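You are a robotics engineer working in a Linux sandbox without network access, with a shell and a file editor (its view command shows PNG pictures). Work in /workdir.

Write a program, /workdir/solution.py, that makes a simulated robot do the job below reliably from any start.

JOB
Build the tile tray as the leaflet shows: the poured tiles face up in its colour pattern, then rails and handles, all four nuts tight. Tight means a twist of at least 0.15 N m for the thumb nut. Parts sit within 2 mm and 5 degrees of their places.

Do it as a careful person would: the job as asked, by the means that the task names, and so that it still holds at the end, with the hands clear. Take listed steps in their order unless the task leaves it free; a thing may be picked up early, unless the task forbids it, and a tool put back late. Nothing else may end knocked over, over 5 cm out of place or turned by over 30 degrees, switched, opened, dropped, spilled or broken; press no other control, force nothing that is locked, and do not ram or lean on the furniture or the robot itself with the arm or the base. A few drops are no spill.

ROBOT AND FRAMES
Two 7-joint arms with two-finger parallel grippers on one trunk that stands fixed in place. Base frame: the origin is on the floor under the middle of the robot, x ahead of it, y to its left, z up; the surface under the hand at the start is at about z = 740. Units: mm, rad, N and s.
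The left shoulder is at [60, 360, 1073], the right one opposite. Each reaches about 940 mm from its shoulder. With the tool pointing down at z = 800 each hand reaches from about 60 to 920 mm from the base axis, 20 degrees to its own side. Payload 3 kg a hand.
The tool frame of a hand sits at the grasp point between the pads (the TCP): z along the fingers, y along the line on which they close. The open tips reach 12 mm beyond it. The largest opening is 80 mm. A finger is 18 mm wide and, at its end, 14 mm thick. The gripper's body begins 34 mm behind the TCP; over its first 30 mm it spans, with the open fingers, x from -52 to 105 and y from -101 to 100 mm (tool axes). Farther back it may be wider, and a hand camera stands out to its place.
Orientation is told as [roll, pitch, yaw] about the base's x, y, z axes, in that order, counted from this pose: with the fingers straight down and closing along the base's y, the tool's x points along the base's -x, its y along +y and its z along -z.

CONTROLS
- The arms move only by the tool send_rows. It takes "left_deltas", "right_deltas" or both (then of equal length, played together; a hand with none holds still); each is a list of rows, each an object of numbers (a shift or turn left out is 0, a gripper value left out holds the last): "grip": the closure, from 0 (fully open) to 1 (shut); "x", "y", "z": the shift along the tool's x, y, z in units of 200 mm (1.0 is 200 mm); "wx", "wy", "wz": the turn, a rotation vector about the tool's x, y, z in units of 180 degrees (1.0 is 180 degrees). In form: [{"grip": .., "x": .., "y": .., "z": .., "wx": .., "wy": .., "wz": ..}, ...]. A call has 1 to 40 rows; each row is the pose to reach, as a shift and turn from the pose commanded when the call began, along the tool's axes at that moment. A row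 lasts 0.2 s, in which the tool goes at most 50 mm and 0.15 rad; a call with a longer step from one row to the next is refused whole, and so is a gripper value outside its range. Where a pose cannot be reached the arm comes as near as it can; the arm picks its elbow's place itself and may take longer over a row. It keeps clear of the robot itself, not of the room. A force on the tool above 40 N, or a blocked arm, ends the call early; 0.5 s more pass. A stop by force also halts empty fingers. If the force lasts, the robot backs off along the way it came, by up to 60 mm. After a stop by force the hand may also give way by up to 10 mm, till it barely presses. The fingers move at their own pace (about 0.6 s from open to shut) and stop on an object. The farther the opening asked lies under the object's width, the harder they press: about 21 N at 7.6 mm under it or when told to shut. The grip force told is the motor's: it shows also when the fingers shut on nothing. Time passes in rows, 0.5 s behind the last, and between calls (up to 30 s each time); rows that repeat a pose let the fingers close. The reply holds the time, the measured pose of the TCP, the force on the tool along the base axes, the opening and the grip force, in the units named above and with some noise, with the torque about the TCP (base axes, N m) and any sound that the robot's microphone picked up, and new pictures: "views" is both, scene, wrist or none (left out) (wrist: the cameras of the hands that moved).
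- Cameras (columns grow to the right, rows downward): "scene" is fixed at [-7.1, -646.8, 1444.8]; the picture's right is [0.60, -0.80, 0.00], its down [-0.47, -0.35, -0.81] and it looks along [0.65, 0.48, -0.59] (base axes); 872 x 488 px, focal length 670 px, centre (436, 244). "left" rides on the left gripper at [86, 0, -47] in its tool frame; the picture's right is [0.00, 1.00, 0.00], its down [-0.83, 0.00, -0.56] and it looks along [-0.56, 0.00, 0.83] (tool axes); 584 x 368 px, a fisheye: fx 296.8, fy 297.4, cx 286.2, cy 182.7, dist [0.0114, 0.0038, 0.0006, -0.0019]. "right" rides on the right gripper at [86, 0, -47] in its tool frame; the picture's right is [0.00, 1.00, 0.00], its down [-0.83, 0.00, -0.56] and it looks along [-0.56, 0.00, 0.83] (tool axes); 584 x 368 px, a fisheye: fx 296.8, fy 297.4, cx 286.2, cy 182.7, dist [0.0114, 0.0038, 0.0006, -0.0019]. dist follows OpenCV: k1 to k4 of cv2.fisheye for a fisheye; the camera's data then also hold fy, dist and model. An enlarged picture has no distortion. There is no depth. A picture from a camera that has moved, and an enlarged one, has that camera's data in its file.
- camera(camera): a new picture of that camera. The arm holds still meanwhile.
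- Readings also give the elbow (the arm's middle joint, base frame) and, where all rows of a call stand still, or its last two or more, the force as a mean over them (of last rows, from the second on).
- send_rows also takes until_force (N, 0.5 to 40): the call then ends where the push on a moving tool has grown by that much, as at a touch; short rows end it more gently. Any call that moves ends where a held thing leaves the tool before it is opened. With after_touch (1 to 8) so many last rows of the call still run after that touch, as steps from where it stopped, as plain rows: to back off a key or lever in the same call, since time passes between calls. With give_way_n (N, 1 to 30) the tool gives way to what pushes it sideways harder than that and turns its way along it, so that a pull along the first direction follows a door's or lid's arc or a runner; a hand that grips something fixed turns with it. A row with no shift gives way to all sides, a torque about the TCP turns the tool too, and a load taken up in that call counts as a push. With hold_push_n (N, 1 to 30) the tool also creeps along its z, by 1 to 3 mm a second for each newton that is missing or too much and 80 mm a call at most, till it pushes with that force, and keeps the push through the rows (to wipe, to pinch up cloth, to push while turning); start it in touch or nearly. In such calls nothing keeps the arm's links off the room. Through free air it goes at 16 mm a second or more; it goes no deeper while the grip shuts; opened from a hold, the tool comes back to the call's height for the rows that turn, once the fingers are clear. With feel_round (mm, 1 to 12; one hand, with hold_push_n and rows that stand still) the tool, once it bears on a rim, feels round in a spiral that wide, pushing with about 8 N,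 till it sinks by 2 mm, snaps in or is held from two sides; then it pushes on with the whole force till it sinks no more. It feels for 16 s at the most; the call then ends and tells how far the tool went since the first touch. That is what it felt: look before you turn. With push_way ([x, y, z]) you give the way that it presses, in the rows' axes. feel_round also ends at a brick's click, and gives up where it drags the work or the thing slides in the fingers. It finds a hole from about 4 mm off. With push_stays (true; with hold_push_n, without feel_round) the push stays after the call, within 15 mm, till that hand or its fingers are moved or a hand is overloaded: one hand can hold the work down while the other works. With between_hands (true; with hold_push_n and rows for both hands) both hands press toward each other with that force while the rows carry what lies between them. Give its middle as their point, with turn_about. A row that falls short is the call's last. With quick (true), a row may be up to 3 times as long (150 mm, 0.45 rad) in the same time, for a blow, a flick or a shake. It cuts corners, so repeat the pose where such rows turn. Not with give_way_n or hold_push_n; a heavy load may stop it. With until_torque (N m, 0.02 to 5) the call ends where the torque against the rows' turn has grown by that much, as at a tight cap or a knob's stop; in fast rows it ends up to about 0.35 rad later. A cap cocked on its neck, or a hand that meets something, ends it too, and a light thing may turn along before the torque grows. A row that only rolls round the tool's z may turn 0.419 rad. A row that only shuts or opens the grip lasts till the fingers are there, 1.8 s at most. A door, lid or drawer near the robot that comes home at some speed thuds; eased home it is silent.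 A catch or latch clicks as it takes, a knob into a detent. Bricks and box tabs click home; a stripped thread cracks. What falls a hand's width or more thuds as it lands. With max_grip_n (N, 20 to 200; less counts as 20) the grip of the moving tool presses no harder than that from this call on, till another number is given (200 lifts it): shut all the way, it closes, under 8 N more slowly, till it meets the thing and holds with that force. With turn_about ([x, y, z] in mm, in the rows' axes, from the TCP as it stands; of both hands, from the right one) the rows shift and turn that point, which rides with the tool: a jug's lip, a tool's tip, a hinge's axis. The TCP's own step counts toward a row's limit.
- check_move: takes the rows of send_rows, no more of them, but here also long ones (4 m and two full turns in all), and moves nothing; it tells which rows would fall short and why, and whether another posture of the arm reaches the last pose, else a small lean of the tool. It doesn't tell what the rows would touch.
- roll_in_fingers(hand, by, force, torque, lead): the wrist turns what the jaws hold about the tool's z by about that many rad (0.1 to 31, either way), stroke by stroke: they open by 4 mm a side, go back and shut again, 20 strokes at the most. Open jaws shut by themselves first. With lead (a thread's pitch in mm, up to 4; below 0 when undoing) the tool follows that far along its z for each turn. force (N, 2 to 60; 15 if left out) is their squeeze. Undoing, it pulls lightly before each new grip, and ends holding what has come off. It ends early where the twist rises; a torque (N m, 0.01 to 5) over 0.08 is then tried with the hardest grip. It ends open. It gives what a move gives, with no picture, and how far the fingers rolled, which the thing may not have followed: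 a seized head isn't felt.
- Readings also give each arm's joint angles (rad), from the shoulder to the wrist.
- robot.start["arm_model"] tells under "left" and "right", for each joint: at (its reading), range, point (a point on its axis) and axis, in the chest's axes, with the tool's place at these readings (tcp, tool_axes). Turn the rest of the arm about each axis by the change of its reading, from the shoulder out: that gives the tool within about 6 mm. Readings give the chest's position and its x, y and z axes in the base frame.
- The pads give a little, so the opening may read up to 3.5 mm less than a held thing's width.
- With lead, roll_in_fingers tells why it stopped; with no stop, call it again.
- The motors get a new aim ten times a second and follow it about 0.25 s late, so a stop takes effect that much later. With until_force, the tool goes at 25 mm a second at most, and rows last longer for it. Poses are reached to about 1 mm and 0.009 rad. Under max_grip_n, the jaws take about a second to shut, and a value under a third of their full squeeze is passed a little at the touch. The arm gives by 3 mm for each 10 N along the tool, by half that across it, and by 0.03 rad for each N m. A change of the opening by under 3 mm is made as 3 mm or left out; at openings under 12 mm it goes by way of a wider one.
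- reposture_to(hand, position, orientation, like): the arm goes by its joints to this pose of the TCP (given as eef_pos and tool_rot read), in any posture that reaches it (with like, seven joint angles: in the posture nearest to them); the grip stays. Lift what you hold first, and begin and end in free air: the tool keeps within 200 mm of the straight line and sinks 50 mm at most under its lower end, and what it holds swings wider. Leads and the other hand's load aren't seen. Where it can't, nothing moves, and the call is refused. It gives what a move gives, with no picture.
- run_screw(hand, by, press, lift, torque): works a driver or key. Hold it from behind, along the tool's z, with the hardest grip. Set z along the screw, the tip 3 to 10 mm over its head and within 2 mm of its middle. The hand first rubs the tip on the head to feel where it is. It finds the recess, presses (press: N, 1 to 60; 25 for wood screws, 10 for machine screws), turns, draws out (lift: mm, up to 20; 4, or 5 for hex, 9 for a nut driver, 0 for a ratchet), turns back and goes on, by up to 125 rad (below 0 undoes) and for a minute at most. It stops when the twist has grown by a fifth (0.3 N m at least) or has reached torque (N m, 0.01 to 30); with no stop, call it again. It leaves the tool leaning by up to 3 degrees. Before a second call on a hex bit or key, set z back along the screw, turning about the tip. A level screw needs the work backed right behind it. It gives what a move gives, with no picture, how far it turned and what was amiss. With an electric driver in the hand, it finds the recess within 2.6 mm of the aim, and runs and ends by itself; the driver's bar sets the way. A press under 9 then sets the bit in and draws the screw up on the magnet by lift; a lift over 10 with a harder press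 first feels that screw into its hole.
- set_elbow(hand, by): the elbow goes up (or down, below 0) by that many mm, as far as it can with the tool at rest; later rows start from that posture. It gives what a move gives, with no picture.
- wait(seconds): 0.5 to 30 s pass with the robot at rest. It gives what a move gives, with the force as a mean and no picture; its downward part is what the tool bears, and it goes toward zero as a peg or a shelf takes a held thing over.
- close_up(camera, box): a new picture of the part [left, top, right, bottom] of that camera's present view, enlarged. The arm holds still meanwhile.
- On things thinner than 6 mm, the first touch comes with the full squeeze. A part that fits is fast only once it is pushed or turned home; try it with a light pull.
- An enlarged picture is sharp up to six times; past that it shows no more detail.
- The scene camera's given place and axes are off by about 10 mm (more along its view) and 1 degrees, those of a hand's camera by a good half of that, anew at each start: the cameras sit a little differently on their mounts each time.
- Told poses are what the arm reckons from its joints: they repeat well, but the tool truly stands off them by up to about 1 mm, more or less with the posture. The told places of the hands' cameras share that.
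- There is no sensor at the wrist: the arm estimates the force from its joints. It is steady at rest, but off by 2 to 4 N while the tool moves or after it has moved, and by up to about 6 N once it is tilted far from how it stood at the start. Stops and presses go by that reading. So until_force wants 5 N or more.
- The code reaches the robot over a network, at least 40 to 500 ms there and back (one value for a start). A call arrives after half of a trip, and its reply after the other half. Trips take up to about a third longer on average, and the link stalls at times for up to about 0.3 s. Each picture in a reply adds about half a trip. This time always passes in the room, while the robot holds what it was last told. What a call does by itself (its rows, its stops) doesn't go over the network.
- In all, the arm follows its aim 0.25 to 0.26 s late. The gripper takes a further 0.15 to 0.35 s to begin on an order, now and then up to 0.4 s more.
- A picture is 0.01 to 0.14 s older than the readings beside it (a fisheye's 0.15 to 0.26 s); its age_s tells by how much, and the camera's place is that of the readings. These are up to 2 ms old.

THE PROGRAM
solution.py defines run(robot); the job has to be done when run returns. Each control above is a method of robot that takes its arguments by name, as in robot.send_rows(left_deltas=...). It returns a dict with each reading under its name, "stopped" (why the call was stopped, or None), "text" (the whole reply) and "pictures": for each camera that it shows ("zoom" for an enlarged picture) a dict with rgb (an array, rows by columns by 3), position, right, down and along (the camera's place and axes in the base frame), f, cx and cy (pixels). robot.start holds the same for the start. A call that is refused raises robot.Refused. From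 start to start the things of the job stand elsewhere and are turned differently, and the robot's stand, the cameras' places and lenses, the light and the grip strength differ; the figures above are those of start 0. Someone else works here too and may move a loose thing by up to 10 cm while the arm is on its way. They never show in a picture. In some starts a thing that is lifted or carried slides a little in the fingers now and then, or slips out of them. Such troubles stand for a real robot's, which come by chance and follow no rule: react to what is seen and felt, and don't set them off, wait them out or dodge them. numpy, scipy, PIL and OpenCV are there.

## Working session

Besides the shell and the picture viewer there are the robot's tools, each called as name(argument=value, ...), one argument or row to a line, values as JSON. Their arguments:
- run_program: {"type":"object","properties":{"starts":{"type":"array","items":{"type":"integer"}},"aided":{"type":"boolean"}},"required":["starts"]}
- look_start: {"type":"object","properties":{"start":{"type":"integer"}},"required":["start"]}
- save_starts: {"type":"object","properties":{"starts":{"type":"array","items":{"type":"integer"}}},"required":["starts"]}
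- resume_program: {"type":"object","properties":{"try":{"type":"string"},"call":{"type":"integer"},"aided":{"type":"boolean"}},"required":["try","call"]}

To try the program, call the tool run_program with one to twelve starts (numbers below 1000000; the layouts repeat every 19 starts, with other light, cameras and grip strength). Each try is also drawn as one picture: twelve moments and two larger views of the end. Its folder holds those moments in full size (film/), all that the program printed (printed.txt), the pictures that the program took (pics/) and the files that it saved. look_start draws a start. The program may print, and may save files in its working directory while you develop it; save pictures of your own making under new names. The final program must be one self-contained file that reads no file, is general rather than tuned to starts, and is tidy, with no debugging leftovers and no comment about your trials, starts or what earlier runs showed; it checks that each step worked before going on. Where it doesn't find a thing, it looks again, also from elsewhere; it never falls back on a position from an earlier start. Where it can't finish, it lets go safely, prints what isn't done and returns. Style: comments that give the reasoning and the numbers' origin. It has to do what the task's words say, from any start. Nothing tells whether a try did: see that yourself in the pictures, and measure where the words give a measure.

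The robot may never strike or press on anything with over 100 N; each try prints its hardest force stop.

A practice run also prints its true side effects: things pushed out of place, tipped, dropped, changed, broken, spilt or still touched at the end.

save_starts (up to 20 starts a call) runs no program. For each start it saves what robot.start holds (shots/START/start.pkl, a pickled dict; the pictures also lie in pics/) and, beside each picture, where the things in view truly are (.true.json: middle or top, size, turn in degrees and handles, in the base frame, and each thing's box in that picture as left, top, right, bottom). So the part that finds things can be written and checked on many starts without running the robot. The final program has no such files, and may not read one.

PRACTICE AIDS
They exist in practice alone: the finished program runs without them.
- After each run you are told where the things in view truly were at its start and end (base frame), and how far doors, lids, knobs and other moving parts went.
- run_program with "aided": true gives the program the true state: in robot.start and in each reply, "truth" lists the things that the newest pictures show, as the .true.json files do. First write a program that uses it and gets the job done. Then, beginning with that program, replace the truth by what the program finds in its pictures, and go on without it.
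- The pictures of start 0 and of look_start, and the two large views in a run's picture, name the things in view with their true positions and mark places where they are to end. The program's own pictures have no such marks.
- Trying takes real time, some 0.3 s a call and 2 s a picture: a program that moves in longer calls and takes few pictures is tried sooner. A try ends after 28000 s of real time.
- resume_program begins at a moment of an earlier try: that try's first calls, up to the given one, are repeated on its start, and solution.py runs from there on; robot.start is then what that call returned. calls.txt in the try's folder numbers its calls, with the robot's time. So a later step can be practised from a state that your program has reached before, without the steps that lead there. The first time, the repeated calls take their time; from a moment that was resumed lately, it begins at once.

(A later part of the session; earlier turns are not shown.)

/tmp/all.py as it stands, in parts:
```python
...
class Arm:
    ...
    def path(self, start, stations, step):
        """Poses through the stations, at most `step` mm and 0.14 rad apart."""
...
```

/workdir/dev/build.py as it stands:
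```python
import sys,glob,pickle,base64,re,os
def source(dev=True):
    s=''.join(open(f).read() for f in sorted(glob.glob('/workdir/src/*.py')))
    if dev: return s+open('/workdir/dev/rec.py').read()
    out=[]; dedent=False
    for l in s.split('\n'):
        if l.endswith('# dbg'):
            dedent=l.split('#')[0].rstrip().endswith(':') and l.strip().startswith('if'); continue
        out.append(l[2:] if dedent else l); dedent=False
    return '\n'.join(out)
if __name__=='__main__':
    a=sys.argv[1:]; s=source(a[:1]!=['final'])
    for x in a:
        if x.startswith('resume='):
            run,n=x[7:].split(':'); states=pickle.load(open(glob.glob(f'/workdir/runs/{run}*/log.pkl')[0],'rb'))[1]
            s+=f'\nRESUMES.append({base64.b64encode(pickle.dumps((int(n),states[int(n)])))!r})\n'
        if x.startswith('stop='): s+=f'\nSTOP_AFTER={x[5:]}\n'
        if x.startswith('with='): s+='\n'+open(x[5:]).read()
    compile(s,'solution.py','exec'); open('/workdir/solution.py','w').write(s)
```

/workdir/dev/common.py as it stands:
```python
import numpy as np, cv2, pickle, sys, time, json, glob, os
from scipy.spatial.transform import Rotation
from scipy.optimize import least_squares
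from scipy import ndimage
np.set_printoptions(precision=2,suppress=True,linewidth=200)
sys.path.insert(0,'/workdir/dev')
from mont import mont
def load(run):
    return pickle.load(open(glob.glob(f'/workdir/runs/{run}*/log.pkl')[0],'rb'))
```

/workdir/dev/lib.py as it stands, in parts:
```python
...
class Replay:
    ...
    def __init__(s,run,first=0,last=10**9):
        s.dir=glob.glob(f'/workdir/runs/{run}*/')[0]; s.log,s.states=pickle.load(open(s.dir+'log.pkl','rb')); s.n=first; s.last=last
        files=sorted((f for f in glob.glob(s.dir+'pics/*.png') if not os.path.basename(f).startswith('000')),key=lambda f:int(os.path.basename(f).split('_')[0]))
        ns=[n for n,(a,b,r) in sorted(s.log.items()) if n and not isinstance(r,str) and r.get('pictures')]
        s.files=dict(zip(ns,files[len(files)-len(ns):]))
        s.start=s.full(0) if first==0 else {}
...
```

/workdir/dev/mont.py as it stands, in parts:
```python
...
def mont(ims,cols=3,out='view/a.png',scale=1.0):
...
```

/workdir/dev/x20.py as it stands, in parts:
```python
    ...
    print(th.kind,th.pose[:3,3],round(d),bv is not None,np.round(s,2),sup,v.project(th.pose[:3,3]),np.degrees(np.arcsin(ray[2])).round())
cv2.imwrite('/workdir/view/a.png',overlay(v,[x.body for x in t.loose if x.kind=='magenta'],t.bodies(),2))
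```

run_program(
  starts=[361,362,363,364,365,366,367,368,369,370,371,372],
)

```text
start 361: the program ran to its end; ended at 1900 s after 479 calls; force stops 0; side effects: none; picture: runs/060_start361/film.png
truly, at the start (base frame, mm): tray base middle [635.0, 30.0, 760.0], turned 85.0 degrees; poured tile middle [640.0, 378.0, 744.0], turned 14.0 degrees; poured tile middle [797.0, 369.0, 744.0], turned -32.0 degrees; poured tile middle [475.0, 525.0, 744.0], turned -27.0 degrees; poured tile middle [776.0, 273.0, 744.0], turned 26.0 degrees; poured tile middle [538.0, 256.0, 744.0], turned 136.0 degrees; poured tile middle [469.0, 413.0, 744.0], turned -130.0 degrees; poured tile middle [467.0, -1.0, 744.0], turned 31.0 degrees; poured tile middle [572.0, 451.0, 744.0], turned 171.0 degrees; poured tile middle [692.0, 565.0, 744.0], turned 84.0 degrees; poured tile middle [666.0, 495.0, 744.0], turned -83.0 degrees; poured tile middle [556.0, 340.0, 744.0], turned -103.0 degrees; poured tile middle [696.0, 260.0, 744.0], turned -92.0 degrees; side rail middle [731.0, -405.0, 748.0], turned 90.0 degrees; tray handle middle [564.0, -237.0, 758.0], turned -90.0 degrees; side rail middle [625.0, -202.0, 748.0], turned 0.0 degrees
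truly, at the end (base frame, mm): tray base middle [617.0, 41.0, 760.0], turned 96.0 degrees; poured tile middle [662.0, 126.0, 756.0], turned -84.0 degrees; poured tile middle [610.0, 120.0, 756.0], turned 6.0 degrees; poured tile middle [673.0, 20.0, 756.0], turned -174.0 degrees; poured tile middle [557.0, 115.0, 756.0], turned -85.0 degrees; poured tile middle [567.0, 10.0, 756.0], turned -174.0 degrees; poured tile middle [620.0, 15.0, 756.0], turned 95.0 degrees; poured tile middle [562.0, 62.0, 756.0], turned 95.0 degrees; poured tile middle [668.0, 73.0, 756.0], turned -174.0 degrees; poured tile middle [678.0, -32.0, 756.0], turned 95.0 degrees; poured tile middle [615.0, 68.0, 756.0], turned -85.0 degrees; poured tile middle [625.0, -38.0, 756.0], turned -85.0 degrees; poured tile middle [572.0, -43.0, 756.0], turned -175.0 degrees; side rail middle [525.0, 33.0, 760.0], turned 96.0 degrees; tray handle middle [629.0, -78.0, 786.0], turned -85.0 degrees; side rail middle [710.0, 50.0, 760.0], turned -85.0 degrees

start 362: the program ran to its end; ended at 1876 s after 589 calls; force stops 0; side effects: none; picture: runs/060_start362/film.png
truly, at the start (base frame, mm): tray base middle [733.0, 77.0, 760.0], turned -96.0 degrees; poured tile middle [904.0, 465.0, 744.0], turned 84.0 degrees; poured tile middle [638.0, 285.0, 744.0], turned 120.0 degrees; poured tile middle [531.0, 9.0, 744.0], turned -149.0 degrees; poured tile middle [557.0, 336.0, 744.0], turned -7.0 degrees; poured tile middle [563.0, 203.0, 744.0], turned 173.0 degrees; poured tile middle [534.0, 549.0, 744.0], turned -59.0 degrees; poured tile middle [865.0, 282.0, 744.0], turned -175.0 degrees; poured tile middle [636.0, 524.0, 744.0], turned -129.0 degrees; poured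 tile middle [844.0, 367.0, 744.0], turned -52.0 degrees; poured tile middle [709.0, 373.0, 744.0], turned 46.0 degrees; poured tile middle [785.0, 273.0, 744.0], turned -78.0 degrees; poured tile middle [761.0, 543.0, 744.0], turned 132.0 degrees; side rail middle [667.0, -113.0, 748.0], turned 0.0 degrees; tray handle middle [599.0, -217.0, 758.0], turned -94.0 degrees; side rail middle [675.0, -152.0, 748.0], turned 0.0 degrees
truly, at the end (base frame, mm): tray base middle [596.0, 59.0, 760.0], turned -96.0 degrees; poured tile middle [657.0, 133.0, 756.0], turned -6.0 degrees; poured tile middle [587.0, -20.0, 756.0], turned -6.0 degrees; poured tile middle [546.0, 91.0, 756.0], turned -96.0 degrees; poured tile middle [551.0, 144.0, 756.0], turned -6.0 degrees; poured tile middle [540.0, 38.0, 756.0], turned 174.0 degrees; poured tile middle [599.0, 86.0, 756.0], turned 174.0 degrees; poured tile middle [646.0, 28.0, 756.0], turned 84.0 degrees; poured tile middle [651.0, 80.0, 756.0], turned 84.0 degrees; poured tile middle [640.0, -25.0, 756.0], turned 174.0 degrees; poured tile middle [593.0, 33.0, 756.0], turned -96.0 degrees; poured tile middle [604.0, 138.0, 756.0], turned 174.0 degrees; poured tile middle [535.0, -14.0, 756.0], turned -6.0 degrees; side rail middle [503.0, 68.0, 760.0], turned -96.0 degrees; tray handle middle [608.0, 177.0, 786.0], turned -96.0 degrees; side rail middle [688.0, 49.0, 760.0], turned -96.0 degrees

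start 363: the program ran to its end; ended at 1882 s after 626 calls; force stops 0; side effects: none; picture: runs/060_start363/film.png
truly, at the start (base frame, mm): tray base middle [703.0, -39.0, 760.0], turned -91.0 degrees; poured tile middle [887.0, 285.0, 744.0], turned 128.0 degrees; poured tile middle [719.0, 400.0, 744.0], turned 64.0 degrees; poured tile middle [756.0, 500.0, 744.0], turned -53.0 degrees; poured tile middle [597.0, 393.0, 744.0], turned 144.0 degrees; poured tile middle [669.0, 161.0, 744.0], turned -157.0 degrees; poured tile middle [570.0, 279.0, 744.0], turned 101.0 degrees; poured tile middle [878.0, -87.0, 744.0], turned 31.0 degrees; poured tile middle [648.0, 295.0, 744.0], turned -154.0 degrees; poured tile middle [881.0, 374.0, 744.0], turned 96.0 degrees; poured tile middle [754.0, 288.0, 744.0], turned 164.0 degrees; poured tile middle [632.0, 539.0, 744.0], turned 52.0 degrees; poured tile middle [871.0, 203.0, 744.0], turned 159.0 degrees; side rail middle [725.0, -200.0, 748.0], turned 0.0 degrees; tray handle middle [683.0, -312.0, 758.0], turned -91.0 degrees; side rail middle [761.0, -252.0, 748.0], turned 2.0 degrees
truly, at the end (base frame, mm): tray base middle [654.0, -20.0, 760.0], turned -91.0 degrees; poured tile middle [709.0, 58.0, 756.0], turned 89.0 degrees; poured tile middle [656.0, 59.0, 756.0], turned 89.0 degrees; poured tile middle [655.0, 6.0, 756.0], turned 179.0 degrees; poured tile middle [603.0, 60.0, 756.0], turned 179.0 degrees; poured tile middle [601.0, -46.0, 756.0], turned 89.0 degrees; poured tile middle [602.0, 8.0, 756.0], turned -1.0 degrees; poured tile middle [707.0, -49.0, 756.0], turned -1.0 degrees; poured tile middle [652.0, -100.0, 756.0], turned 89.0 degrees; poured tile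 middle [705.0, -101.0, 756.0], turned 89.0 degrees; poured tile middle [654.0, -47.0, 756.0], turned 179.0 degrees; poured tile middle [708.0, 5.0, 756.0], turned -91.0 degrees; poured tile middle [599.0, -99.0, 756.0], turned 89.0 degrees; side rail middle [748.0, -23.0, 760.0], turned 89.0 degrees; tray handle middle [652.0, -140.0, 786.0], turned -91.0 degrees; side rail middle [561.0, -19.0, 760.0], turned -91.0 degrees

start 364: the program ran to its end; ended at 1825 s after 604 calls; force stops 0; side effects: none; picture: runs/060_start364/film.png
truly, at the start (base frame, mm): tray base middle [695.0, -47.0, 760.0], turned -53.0 degrees; poured tile middle [863.0, 169.0, 744.0], turned -83.0 degrees; poured tile middle [674.0, 394.0, 744.0], turned -78.0 degrees; poured tile middle [582.0, 332.0, 744.0], turned 136.0 degrees; poured tile middle [753.0, 235.0, 744.0], turned 154.0 degrees; poured tile middle [574.0, 542.0, 744.0], turned -65.0 degrees; poured tile middle [583.0, 203.0, 744.0], turned 171.0 degrees; poured tile middle [679.0, 177.0, 744.0], turned 175.0 degrees; poured tile middle [671.0, 284.0, 744.0], turned -79.0 degrees; poured tile middle [503.0, 209.0, 744.0], turned -48.0 degrees; poured tile middle [891.0, 383.0, 744.0], turned 166.0 degrees; poured tile middle [677.0, 522.0, 744.0], turned -115.0 degrees; poured tile middle [844.0, 255.0, 744.0], turned -178.0 degrees; side rail middle [507.0, -200.0, 748.0], turned -92.0 degrees; tray handle middle [675.0, -309.0, 758.0], turned -80.0 degrees; side rail middle [683.0, -249.0, 748.0], turned 2.0 degrees
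truly, at the end (base frame, mm): tray base middle [644.0, -43.0, 760.0], turned -76.0 degrees; poured tile middle [676.0, 48.0, 756.0], turned -166.0 degrees; poured tile middle [625.0, 35.0, 756.0], turned -166.0 degrees; poured tile middle [637.0, -17.0, 756.0], turned -166.0 degrees; poured tile middle [715.0, -106.0, 756.0], turned -166.0 degrees; poured tile middle [689.0, -4.0, 756.0], turned -166.0 degrees; poured tile middle [650.0, -68.0, 756.0], turned -166.0 degrees; poured tile middle [586.0, -30.0, 756.0], turned 104.0 degrees; poured tile middle [663.0, -119.0, 756.0], turned -76.0 degrees; poured tile middle [573.0, 22.0, 756.0], turned 14.0 degrees; poured tile middle [702.0, -56.0, 756.0], turned 104.0 degrees; poured tile middle [599.0, -81.0, 756.0], turned -76.0 degrees; poured tile middle [612.0, -132.0, 756.0], turned 104.0 degrees; side rail middle [554.0, -65.0, 760.0], turned -76.0 degrees; tray handle middle [673.0, -159.0, 786.0], turned -76.0 degrees; side rail middle [734.0, -20.0, 760.0], turned 104.0 degrees

start 365: the program ran to its end; ended at 1846 s after 597 calls; force stops 2, the hardest at 40 N; side effects: none; picture: runs/060_start365/film.png
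truly, at the start (base frame, mm): tray base middle [695.0, 80.0, 760.0], turned -90.0 degrees; poured tile middle [872.0, 421.0, 744.0], turned -165.0 degrees; poured tile middle [567.0, 308.0, 744.0], turned -82.0 degrees; poured tile middle [662.0, 399.0, 744.0], turned -41.0 degrees; poured tile middle [807.0, 522.0, 744.0], turned -1.0 degrees; poured tile middle [520.0, 68.0, 744.0], turned -69.0 degrees; poured tile middle [767.0, 256.0, 744.0], turned 83.0 degrees; poured tile middle [540.0, 155.0, 744.0], turned 74.0 degrees; poured tile middle [533.0, 408.0, 744.0], turned 83.0 degrees; poured tile middle [798.0, 337.0, 744.0], turned -170.0 degrees; poured tile middle [594.0, 555.0, 744.0], turned 65.0 degrees; poured tile middle [649.0, 302.0, 744.0], turned 98.0 degrees; poured tile middle [746.0, 415.0, 744.0], turned 79.0 degrees; side rail middle [874.0, 131.0, 748.0], turned 84.0 degrees; tray handle middle [695.0, -455.0, 758.0], turned -51.0 degrees; side rail middle [623.0, -132.0, 748.0], turned 2.0 degrees
truly, at the end (base frame, mm): tray base middle [677.0, 77.0, 760.0], turned -100.0 degrees; poured tile middle [743.0, 146.0, 756.0], turned 80.0 degrees; poured tile middle [691.0, 155.0, 756.0], turned 170.0 degrees; poured tile middle [681.0, 103.0, 756.0], turned 170.0 degrees; poured tile middle [715.0, -11.0, 756.0], turned -100.0 degrees; poured tile middle [620.0, 60.0, 756.0], turned -10.0 degrees; poured tile middle [672.0, 51.0, 756.0], turned 80.0 degrees; poured tile middle [630.0, 112.0, 756.0], turned 80.0 degrees; poured tile middle [733.0, 94.0, 756.0], turned 80.0 degrees; poured tile middle [639.0, 164.0, 756.0], turned 80.0 degrees; poured tile middle [724.0, 42.0, 756.0], turned -100.0 degrees; poured tile middle [663.0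, -1.0, 756.0], turned -10.0 degrees; poured tile middle [611.0, 8.0, 756.0], turned 80.0 degrees; side rail middle [768.0, 61.0, 760.0], turned 80.0 degrees; tray handle middle [656.0, -40.0, 786.0], turned -100.0 degrees; side rail middle [585.0, 93.0, 760.0], turned -100.0 degrees

start 366: the program ran to its end; ended at 1588 s after 621 calls; force stops 2, the hardest at 40 N; side effects: none; picture: runs/060_start366/film.png
truly, at the start (base frame, mm): tray base middle [691.0, 48.0, 760.0], turned 171.0 degrees; poured tile middle [841.0, 292.0, 744.0], turned 100.0 degrees; poured tile middle [870.0, 493.0, 744.0], turned -62.0 degrees; poured tile middle [522.0, 295.0, 744.0], turned 17.0 degrees; poured tile middle [507.0, 508.0, 744.0], turned -120.0 degrees; poured tile middle [713.0, 304.0, 744.0], turned -117.0 degrees; poured tile middle [634.0, 313.0, 744.0], turned 9.0 degrees; poured tile middle [727.0, 218.0, 744.0], turned -160.0 degrees; poured tile middle [782.0, 511.0, 744.0], turned -172.0 degrees; poured tile middle [723.0, 406.0, 744.0], turned 166.0 degrees; poured tile middle [653.0, 605.0, 744.0], turned -102.0 degrees; poured tile middle [643.0, 426.0, 744.0], turned -178.0 degrees; poured tile middle [539.0, 415.0, 744.0], turned -174.0 degrees; side rail middle [617.0, -105.0, 748.0], turned -3.0 degrees; tray handle middle [870.0, -340.0, 758.0], turned 175.0 degrees; side rail middle [675.0, -152.0, 748.0], turned 0.0 degrees
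truly, at the end (base frame, mm): tray base middle [633.0, 39.0, 760.0], turned 172.0 degrees; poured tile middle [562.0, 102.0, 756.0], turned 172.0 degrees; poured tile middle [614.0, 95.0, 756.0], turned 172.0 degrees; poured tile middle [607.0, 43.0, 756.0], turned -98.0 degrees; poured tile middle [719.0, 82.0, 756.0], turned 172.0 degrees; poured tile middle [652.0, -17.0, 756.0], turned -98.0 degrees; poured tile middle [659.0, 36.0, 756.0], turned -98.0 degrees; poured tile middle [600.0, -9.0, 756.0], turned 83.0 degrees; poured tile middle [554.0, 50.0, 756.0], turned 172.0 degrees; poured tile middle [547.0, -3.0, 756.0], turned -98.0 degrees; poured tile middle [667.0, 89.0, 756.0], turned -98.0 degrees; poured tile middle [712.0, 28.0, 756.0], turned 82.0 degrees; poured tile middle [705.0, -24.0, 756.0], turned 172.0 degrees; side rail middle [621.0, -53.0, 760.0], turned -8.0 degrees; tray handle middle [515.0, 55.0, 786.0], turned 172.0 degrees; side rail middle [645.0, 131.0, 760.0], turned -8.0 degrees

start 367: the program ran to its end; ended at 1502 s after 547 calls; force stops 0; side effects: none; picture: runs/060_start367/film.png
truly, at the start (base frame, mm): tray base middle [789.0, 19.0, 760.0], turned -84.0 degrees; poured tile middle [819.0, 474.0, 744.0], turned -98.0 degrees; poured tile middle [821.0, 231.0, 744.0], turned -124.0 degrees; poured tile middle [723.0, 233.0, 744.0], turned 49.0 degrees; poured tile middle [807.0, 347.0, 744.0], turned -9.0 degrees; poured tile middle [663.0, 318.0, 744.0], turned -172.0 degrees; poured tile middle [567.0, 319.0, 744.0], turned 166.0 degrees; poured tile middle [578.0, 161.0, 744.0], turned -34.0 degrees; poured tile middle [742.0, 562.0, 744.0], turned -89.0 degrees; poured tile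 middle [576.0, 536.0, 744.0], turned -107.0 degrees; poured tile middle [591.0, 454.0, 744.0], turned -179.0 degrees; poured tile middle [733.0, 406.0, 744.0], turned 105.0 degrees; poured tile middle [885.0, 368.0, 744.0], turned -155.0 degrees; side rail middle [781.0, -179.0, 748.0], turned 15.0 degrees; tray handle middle [684.0, -503.0, 758.0], turned 94.0 degrees; side rail middle [574.0, -35.0, 748.0], turned -103.0 degrees
truly, at the end (base frame, mm): tray base middle [657.0, -21.0, 760.0], turned -83.0 degrees; poured tile middle [614.0, -107.0, 756.0], turned -83.0 degrees; poured tile middle [706.0, 12.0, 756.0], turned -83.0 degrees; poured tile middle [660.0, -48.0, 756.0], turned 97.0 degrees; poured tile middle [594.0, 51.0, 756.0], turned 7.0 degrees; poured tile middle [608.0, -54.0, 756.0], turned 97.0 degrees; poured tile middle [653.0, 5.0, 756.0], turned -173.0 degrees; poured tile middle [601.0, -2.0, 756.0], turned 7.0 degrees; poured tile middle [647.0, 58.0, 756.0], turned -173.0 degrees; poured tile middle [719.0, -94.0, 756.0], turned -83.0 degrees; poured tile middle [713.0, -41.0, 756.0], turned 97.0 degrees; poured tile middle [666.0, -100.0, 756.0], turned 7.0 degrees; poured tile middle [700.0, 65.0, 756.0], turned 97.0 degrees; side rail middle [749.0, -9.0, 760.0], turned 97.0 degrees; tray handle middle [642.0, 97.0, 786.0], turned 97.0 degrees; side rail middle [565.0, -33.0, 760.0], turned -83.0 degrees

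start 368: the program ran to its end; ended at 1786 s after 625 calls; force stops 0; side effects: none; picture: runs/060_start368/film.png
truly, at the start (base frame, mm): tray base middle [725.0, 16.0, 760.0], turned -83.0 degrees; poured tile middle [585.0, 506.0, 744.0], turned -41.0 degrees; poured tile middle [623.0, 309.0, 744.0], turned 24.0 degrees; poured tile middle [551.0, 404.0, 744.0], turned -84.0 degrees; poured tile middle [790.0, 469.0, 744.0], turned -145.0 degrees; poured tile middle [618.0, 204.0, 744.0], turned -63.0 degrees; poured tile middle [523.0, 144.0, 744.0], turned 129.0 degrees; poured tile middle [836.0, 244.0, 744.0], turned 46.0 degrees; poured tile middle [534.0, 288.0, 744.0], turned 9.0 degrees; poured tile middle [923.0, 332.0, 744.0], turned -78.0 degrees; poured tile middle [710.0, 248.0, 744.0], turned 53.0 degrees; poured tile middle [695.0, 424.0, 744.0], turned -80.0 degrees; poured tile middle [540.0, -25.0, 744.0], turned -120.0 degrees; side rail middle [675.0, -150.0, 748.0], turned 0.0 degrees; tray handle middle [876.0, -293.0, 758.0], turned -122.0 degrees; side rail middle [641.0, -206.0, 748.0], turned 9.0 degrees
truly, at the end (base frame, mm): tray base middle [606.0, -41.0, 760.0], turned -84.0 degrees; poured tile middle [562.0, -126.0, 756.0], turned -174.0 degrees; poured tile middle [598.0, 38.0, 756.0], turned -83.0 degrees; poured tile middle [603.0, -15.0, 756.0], turned -174.0 degrees; poured tile middle [545.0, 32.0, 756.0], turned 97.0 degrees; poured tile middle [556.0, -74.0, 756.0], turned -174.0 degrees; poured tile middle [550.0, -21.0, 756.0], turned -174.0 degrees; poured tile middle [662.0, -62.0, 756.0], turned 96.0 degrees; poured tile middle [614.0, -120.0, 756.0], turned -84.0 degrees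; poured tile middle [667.0, -114.0, 756.0], turned -174.0 degrees; poured tile middle [609.0, -68.0, 756.0], turned 96.0 degrees; poured tile middle [656.0, -9.0, 756.0], turned -84.0 degrees; poured tile middle [650.0, 43.0, 756.0], turned -84.0 degrees; side rail middle [698.0, -31.0, 760.0], turned 96.0 degrees; tray handle middle [592.0, 77.0, 786.0], turned -84.0 degrees; side rail middle [514.0, -51.0, 760.0], turned 96.0 degrees

start 369: the program ran to its end; ended at 1793 s after 528 calls; force stops 0; side effects: none; picture: runs/060_start369/film.png
truly, at the start (base frame, mm): tray base middle [683.0, 53.0, 760.0], turned -81.0 degrees; poured tile middle [532.0, 559.0, 744.0], turned -33.0 degrees; poured tile middle [811.0, 394.0, 744.0], turned -44.0 degrees; poured tile middle [621.0, 441.0, 744.0], turned 70.0 degrees; poured tile middle [536.0, 370.0, 744.0], turned -134.0 degrees; poured tile middle [619.0, 554.0, 744.0], turned 115.0 degrees; poured tile middle [500.0, -27.0, 744.0], turned 94.0 degrees; poured tile middle [577.0, 277.0, 744.0], turned 171.0 degrees; poured tile middle [529.0, 460.0, 744.0], turned -160.0 degrees; poured tile middle [698.0, 436.0, 744.0], turned -72.0 degrees; poured tile middle [469.0, 231.0, 744.0], turned -99.0 degrees; poured tile middle [445.0, 442.0, 744.0], turned -64.0 degrees; poured tile middle [734.0, 317.0, 744.0], turned -8.0 degrees; side rail middle [590.0, -441.0, 748.0], turned 11.0 degrees; tray handle middle [547.0, -185.0, 758.0], turned -88.0 degrees; side rail middle [566.0, -132.0, 748.0], turned 180.0 degrees
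truly, at the end (base frame, mm): tray base middle [613.0, 40.0, 760.0], turned -85.0 degrees; poured tile middle [568.0, -44.0, 756.0], turned -175.0 degrees; poured tile middle [564.0, 9.0, 756.0], turned -85.0 degrees; poured tile middle [669.0, 18.0, 756.0], turned 95.0 degrees; poured tile middle [554.0, 114.0, 756.0], turned 95.0 degrees; poured tile middle [664.0, 71.0, 756.0], turned 5.0 degrees; poured tile middle [616.0, 13.0, 756.0], turned 5.0 degrees; poured tile middle [612.0, 66.0, 756.0], turned -175.0 degrees; poured tile middle [621.0, -39.0, 756.0], turned 95.0 degrees; poured tile middle [674.0, -34.0, 756.0], turned -175.0 degrees; poured tile middle [559.0, 62.0, 756.0], turned -85.0 degrees; poured tile middle [607.0, 119.0, 756.0], turned -175.0 degrees; poured tile middle [660.0, 124.0, 756.0], turned 5.0 degrees; side rail middle [521.0, 32.0, 760.0], turned 95.0 degrees; tray handle middle [624.0, -78.0, 786.0], turned -85.0 degrees; side rail middle [706.0, 48.0, 760.0], turned -85.0 degrees

start 370: the program ran to its end; ended at 1841 s after 502 calls; force stops 0; side effects: none; picture: runs/060_start370/film.png
truly, at the start (base frame, mm): tray base middle [645.0, -109.0, 760.0], turned -10.0 degrees; poured tile middle [618.0, 447.0, 744.0], turned 80.0 degrees; poured tile middle [671.0, 332.0, 744.0], turned -153.0 degrees; poured tile middle [525.0, 268.0, 744.0], turned 88.0 degrees; poured tile middle [589.0, 154.0, 744.0], turned -142.0 degrees; poured tile middle [475.0, 90.0, 744.0], turned -146.0 degrees; poured tile middle [738.0, 450.0, 744.0], turned 63.0 degrees; poured tile middle [696.0, 171.0, 744.0], turned 86.0 degrees; poured tile middle [536.0, 436.0, 744.0], turned -148.0 degrees; poured tile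 middle [483.0, 175.0, 744.0], turned -132.0 degrees; poured tile middle [671.0, 241.0, 744.0], turned 86.0 degrees; poured tile middle [586.0, 347.0, 744.0], turned 167.0 degrees; poured tile middle [805.0, 360.0, 744.0], turned 105.0 degrees; side rail middle [458.0, -109.0, 748.0], turned -91.0 degrees; tray handle middle [784.0, -361.0, 758.0], turned -89.0 degrees; side rail middle [754.0, -301.0, 748.0], turned 9.0 degrees
truly, at the end (base frame, mm): tray base middle [583.0, -65.0, 760.0], turned 0.0 degrees; poured tile middle [663.0, -118.0, 756.0], turned 180.0 degrees; poured tile middle [504.0, -65.0, 756.0], turned -180.0 degrees; poured tile middle [557.0, -65.0, 756.0], turned 1.0 degrees; poured tile middle [504.0, -119.0, 756.0], turned -180.0 degrees; poured tile middle [610.0, -118.0, 756.0], turned -90.0 degrees; poured tile middle [610.0, -12.0, 756.0], turned 90.0 degrees; poured tile middle [557.0, -119.0, 756.0], turned 90.0 degrees; poured tile middle [557.0, -13.0, 756.0], turned 90.0 degrees; poured tile middle [663.0, -13.0, 756.0], turned 0.0 degrees; poured tile middle [610.0, -66.0, 756.0], turned 90.0 degrees; poured tile middle [663.0, -66.0, 756.0], turned -180.0 degrees; poured tile middle [504.0, -12.0, 756.0], turned 90.0 degrees; side rail middle [583.0, -158.0, 760.0], turned -180.0 degrees; tray handle middle [465.0, -66.0, 786.0], turned 0.0 degrees; side rail middle [583.0, 28.0, 760.0], turned 0.0 degrees

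start 371: the program ran to its end; ended at 2676 s after 1043 calls; force stops 1, the hardest at 40 N; side effects: none; picture: runs/060_start371/film.png
truly, at the start (base frame, mm): tray base middle [758.0, 77.0, 760.0], turned -152.0 degrees; poured tile middle [826.0, 492.0, 744.0], turned -57.0 degrees; poured tile middle [814.0, 612.0, 744.0], turned -128.0 degrees; poured tile middle [674.0, 286.0, 744.0], turned 141.0 degrees; poured tile middle [720.0, 532.0, 744.0], turned 114.0 degrees; poured tile middle [569.0, 464.0, 744.0], turned -73.0 degrees; poured tile middle [578.0, 342.0, 744.0], turned 42.0 degrees; poured tile middle [772.0, 295.0, 744.0], turned 37.0 degrees; poured tile middle [547.0, 214.0, 744.0], turned 115.0 degrees; poured tile middle [547.0, 105.0, 744.0], turned -64.0 degrees; poured tile middle [903.0, 306.0, 744.0], turned -101.0 degrees; poured tile middle [630.0, 551.0, 744.0], turned -15.0 degrees; poured tile middle [659.0, 448.0, 744.0], turned -141.0 degrees; side rail middle [543.0, -107.0, 748.0], turned 88.0 degrees; tray handle middle [848.0, -404.0, 758.0], turned 75.0 degrees; side rail middle [757.0, -167.0, 748.0], turned 175.0 degrees
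truly, at the end (base frame, mm): tray base middle [663.0, 194.0, 760.0], turned -174.0 degrees; poured tile middle [747.0, 149.0, 756.0], turned -84.0 degrees; poured tile middle [695.0, 144.0, 756.0], turned 96.0 degrees; poured tile middle [689.0, 196.0, 756.0], turned 96.0 degrees; poured tile middle [736.0, 254.0, 756.0], turned 96.0 degrees; poured tile middle [583.0, 186.0, 756.0], turned -84.0 degrees; poured tile middle [683.0, 249.0, 756.0], turned -84.0 degrees; poured tile middle [636.0, 191.0, 756.0], turned -84.0 degrees; poured tile middle [631.0, 243.0, 756.0], turned 6.0 degrees; poured tile middle [589.0, 133.0, 756.0], turned -174.0 degrees; poured tile middle [642.0, 138.0, 756.0], turned 6.0 degrees; poured tile middle [741.0, 201.0, 756.0], turned 96.0 degrees; poured tile middle [578.0, 238.0, 756.0], turned -174.0 degrees; side rail middle [653.0, 287.0, 760.0], turned -174.0 degrees; tray handle middle [781.0, 206.0, 786.0], turned 6.0 degrees; side rail middle [672.0, 101.0, 760.0], turned -174.0 degrees

start 372: the program ran to its end; ended at 1542 s after 481 calls; force stops 0; side effects: none; picture: runs/060_start372/film.png
truly, at the start (base frame, mm): tray base middle [578.0, 8.0, 760.0], turned 95.0 degrees; poured tile middle [791.0, 46.0, 744.0], turned -142.0 degrees; poured tile middle [596.0, 494.0, 744.0], turned -151.0 degrees; poured tile middle [572.0, 274.0, 744.0], turned 108.0 degrees; poured tile middle [677.0, 487.0, 744.0], turned 83.0 degrees; poured tile middle [471.0, 187.0, 744.0], turned 2.0 degrees; poured tile middle [662.0, 224.0, 744.0], turned 106.0 degrees; poured tile middle [558.0, 370.0, 744.0], turned -168.0 degrees; poured tile middle [736.0, 390.0, 744.0], turned -82.0 degrees; poured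 tile middle [804.0, 148.0, 744.0], turned 77.0 degrees; poured tile middle [464.0, 304.0, 744.0], turned 139.0 degrees; poured tile middle [510.0, 451.0, 744.0], turned -87.0 degrees; poured tile middle [797.0, 229.0, 744.0], turned 50.0 degrees; side rail middle [592.0, -162.0, 748.0], turned 0.0 degrees; tray handle middle [550.0, -286.0, 758.0], turned 85.0 degrees; side rail middle [558.0, -208.0, 748.0], turned 0.0 degrees
truly, at the end (base frame, mm): tray base middle [575.0, 6.0, 760.0], turned 95.0 degrees; poured tile middle [621.0, 89.0, 756.0], turned -175.0 degrees; poured tile middle [626.0, 36.0, 756.0], turned 95.0 degrees; poured tile middle [577.0, -20.0, 756.0], turned 5.0 degrees; poured tile middle [516.0, 81.0, 756.0], turned 5.0 degrees; poured tile middle [524.0, -25.0, 756.0], turned -85.0 degrees; poured tile middle [520.0, 28.0, 756.0], turned 5.0 degrees; poured tile middle [630.0, -16.0, 756.0], turned 95.0 degrees; poured tile middle [569.0, 85.0, 756.0], turned -175.0 degrees; poured tile middle [634.0, -69.0, 756.0], turned 5.0 degrees; poured tile middle [572.0, 32.0, 756.0], turned -175.0 degrees; poured tile middle [581.0, -73.0, 756.0], turned -175.0 degrees; poured tile middle [528.0, -78.0, 756.0], turned 5.0 degrees; side rail middle [483.0, -2.0, 760.0], turned -85.0 degrees; tray handle middle [565.0, 124.0, 786.0], turned 94.0 degrees; side rail middle [667.0, 14.0, 760.0], turned -86.0 degrees
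```

```bash
cd /workdir; ls runs/060_start361 runs/060_start361/film; cat runs/060_start*/printed.txt | head; tail -12 runs/060_start361/calls.txt | cut -c1-260; grep -c . runs/060_start*/calls.txt | head -2; ls runs/060_start361/pics | tail -4
```

```text
runs/060_start361:
calls.txt
film
film.png
pics
printed.txt
solution.py

runs/060_start361/film:
00_0s.png
01_34s.png
02_89s.png
03_130s.png
04_185s.png
05_289s.png
06_407s.png
07_762s.png
08_1003s.png
09_1185s.png
10_1607s.png
11_1900s.png
468 1703.5 s roll_in_fingers
469 1730.2 s roll_in_fingers
470 1771.5 s roll_in_fingers
471 1838.8 s roll_in_fingers
472 1851.2 s roll_in_fingers
473 1890.5 s roll_in_fingers
474 1891.5 s send_rows
475 1892.5 s send_rows
476 1894.0 s send_rows
477 1894.3 s close_up
478 1896.6 s send_rows
479 1900.2 s send_rows
runs/060_start361/calls.txt:479
runs/060_start362/calls.txt:589
519_zoom.json
519_zoom.png
537_zoom.json
537_zoom.png
```

View /workdir/runs/060_start371/film.png

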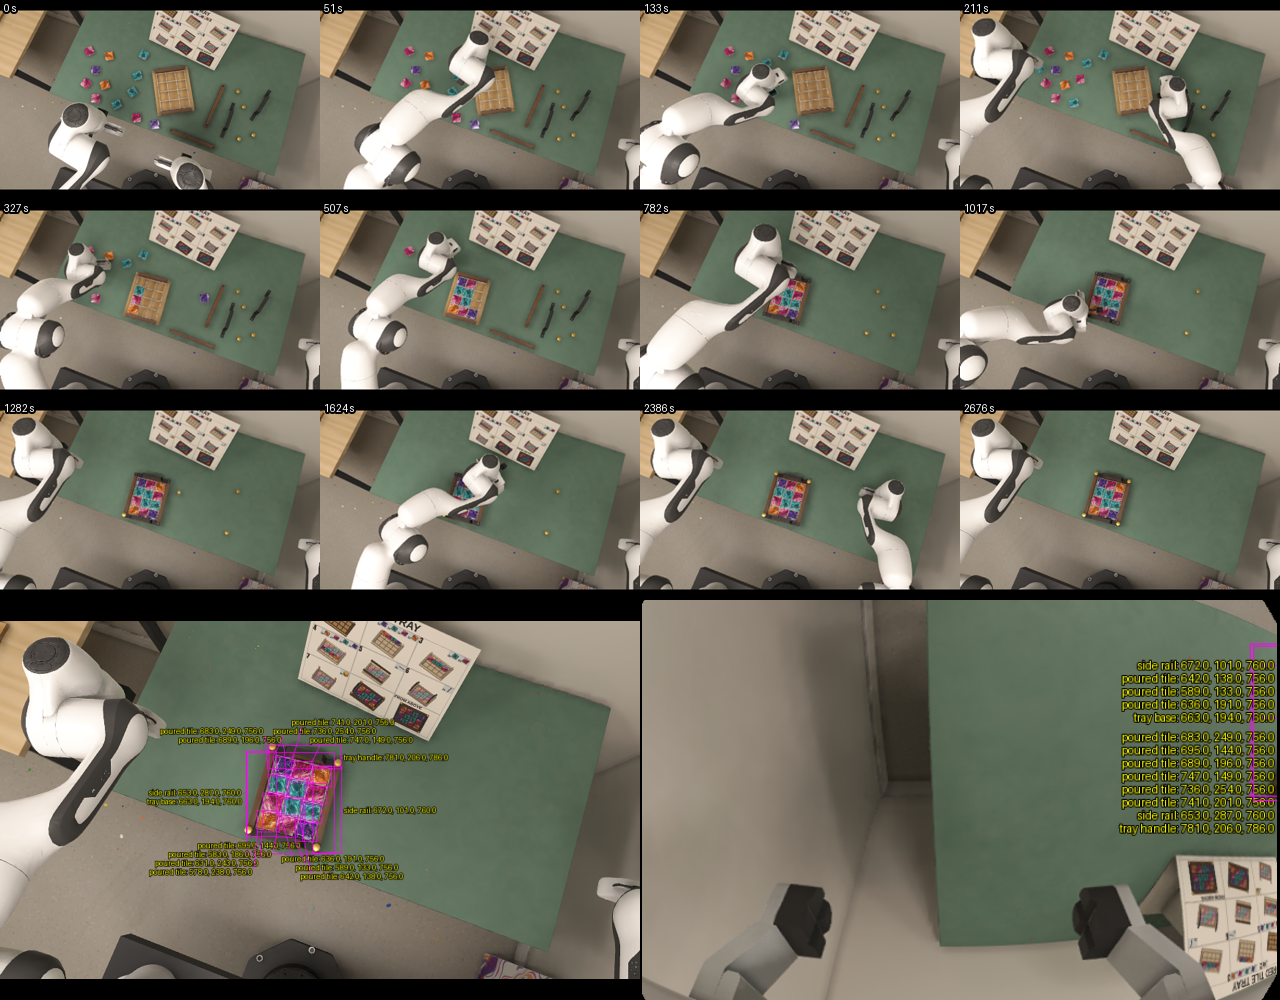

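```bash
cd /workdir; cat > dev/ends.py <<'E'
from lib import *
run_=sys.argv[1]; ims=[]; nuts=[]
for d in sorted(glob.glob(f'/workdir/runs/{run_}_*/')):
    name=d.split('start')[-1][:-1]
    im=cv2.imread(sorted(glob.glob(d+'film/*.png'))[-1])
    hsv=cv2.cvtColor(im,cv2.COLOR_BGR2HSV); m=((hsv[...,0]>150)&(hsv[...,0]<176)&(hsv[...,1]>120)&(hsv[...,2]>120)).astype(np.float32)
    y,x=np.unravel_index(cv2.GaussianBlur(m,(0,0),25).argmax(),m.shape)
    c=cv2.getRectSubPix(im,(210,210),(float(x),float(y))); c=cv2.resize(c,(380,380),interpolation=cv2.INTER_CUBIC); cv2.putText(c,name,(4,20),0,0.7,(255,255,255),2); ims.append(c)
    calls=[l.split() for l in open(d+'calls.txt')]
    kinds=[c[3] for c in calls]; groups=[]
    for i,k in enumerate(kinds):
        if k=='roll_in_fingers':
            if groups and i-groups[-1][-1]<=5: groups[-1].append(i)
            else: groups.append([i])
    print(name,'recoveries',kinds.count('wait')//2,'roll calls per nut',[len(g) for g in groups],'seconds',[round(float(calls[g[-1]][1])-float(calls[g[0]-1][1])) for g in groups])
    files=sorted((f for f in glob.glob(d+'pics/*.png') if not os.path.basename(f).startswith('000')),key=lambda f:int(os.path.basename(f).split('_')[0]))
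    ns=[i for i,k in enumerate(kinds) if k in('close_up','camera')]; F=dict(zip(ns,files[len(files)-len(ns):]))
    for g in groups:
        i=next(i for i in ns if i>g[-1]); z=cv2.imread(F[i]); k=190/max(z.shape[:2]); z=cv2.resize(z,None,fx=k,fy=k,interpolation=cv2.INTER_AREA); cv2.putText(z,name,(2,12),0,0.45,(255,255,255),1); nuts.append(z)
mont(nuts,8); os.rename('/workdir/view/a.png','/workdir/view/b.png'); mont(ims,4)
E
dev/py dev/ends.py 060
```

```text
361 recoveries 0 roll calls per nut [4, 7, 6, 8] seconds [292, 296, 297, 347]
362 recoveries 0 roll calls per nut [6, 8, 7, 4] seconds [289, 282, 329, 252]
363 recoveries 1 roll calls per nut [8, 4, 7, 8] seconds [318, 170, 348, 286]
364 recoveries 3 roll calls per nut [4, 6, 5, 4] seconds [272, 307, 260, 245]
365 recoveries 1 roll calls per nut [4, 5, 6, 5] seconds [182, 287, 356, 285]
366 recoveries 3 roll calls per nut [5, 4, 5, 4] seconds [207, 167, 203, 178]
367 recoveries 0 roll calls per nut [5, 4, 7, 4] seconds [204, 177, 261, 167]
368 recoveries 2 roll calls per nut [6, 4, 4, 5] seconds [228, 167, 189, 288]
369 recoveries 0 roll calls per nut [6, 8, 5, 4] seconds [306, 358, 276, 252]
370 recoveries 0 roll calls per nut [8, 4, 6, 7] seconds [327, 170, 344, 324]
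371 recoveries 9 roll calls per nut [1, 4, 5, 5, 5] seconds [20, 262, 313, 280, 260]
372 recoveries 0 roll calls per nut [4, 6, 4, 7] seconds [176, 306, 181, 340]
```

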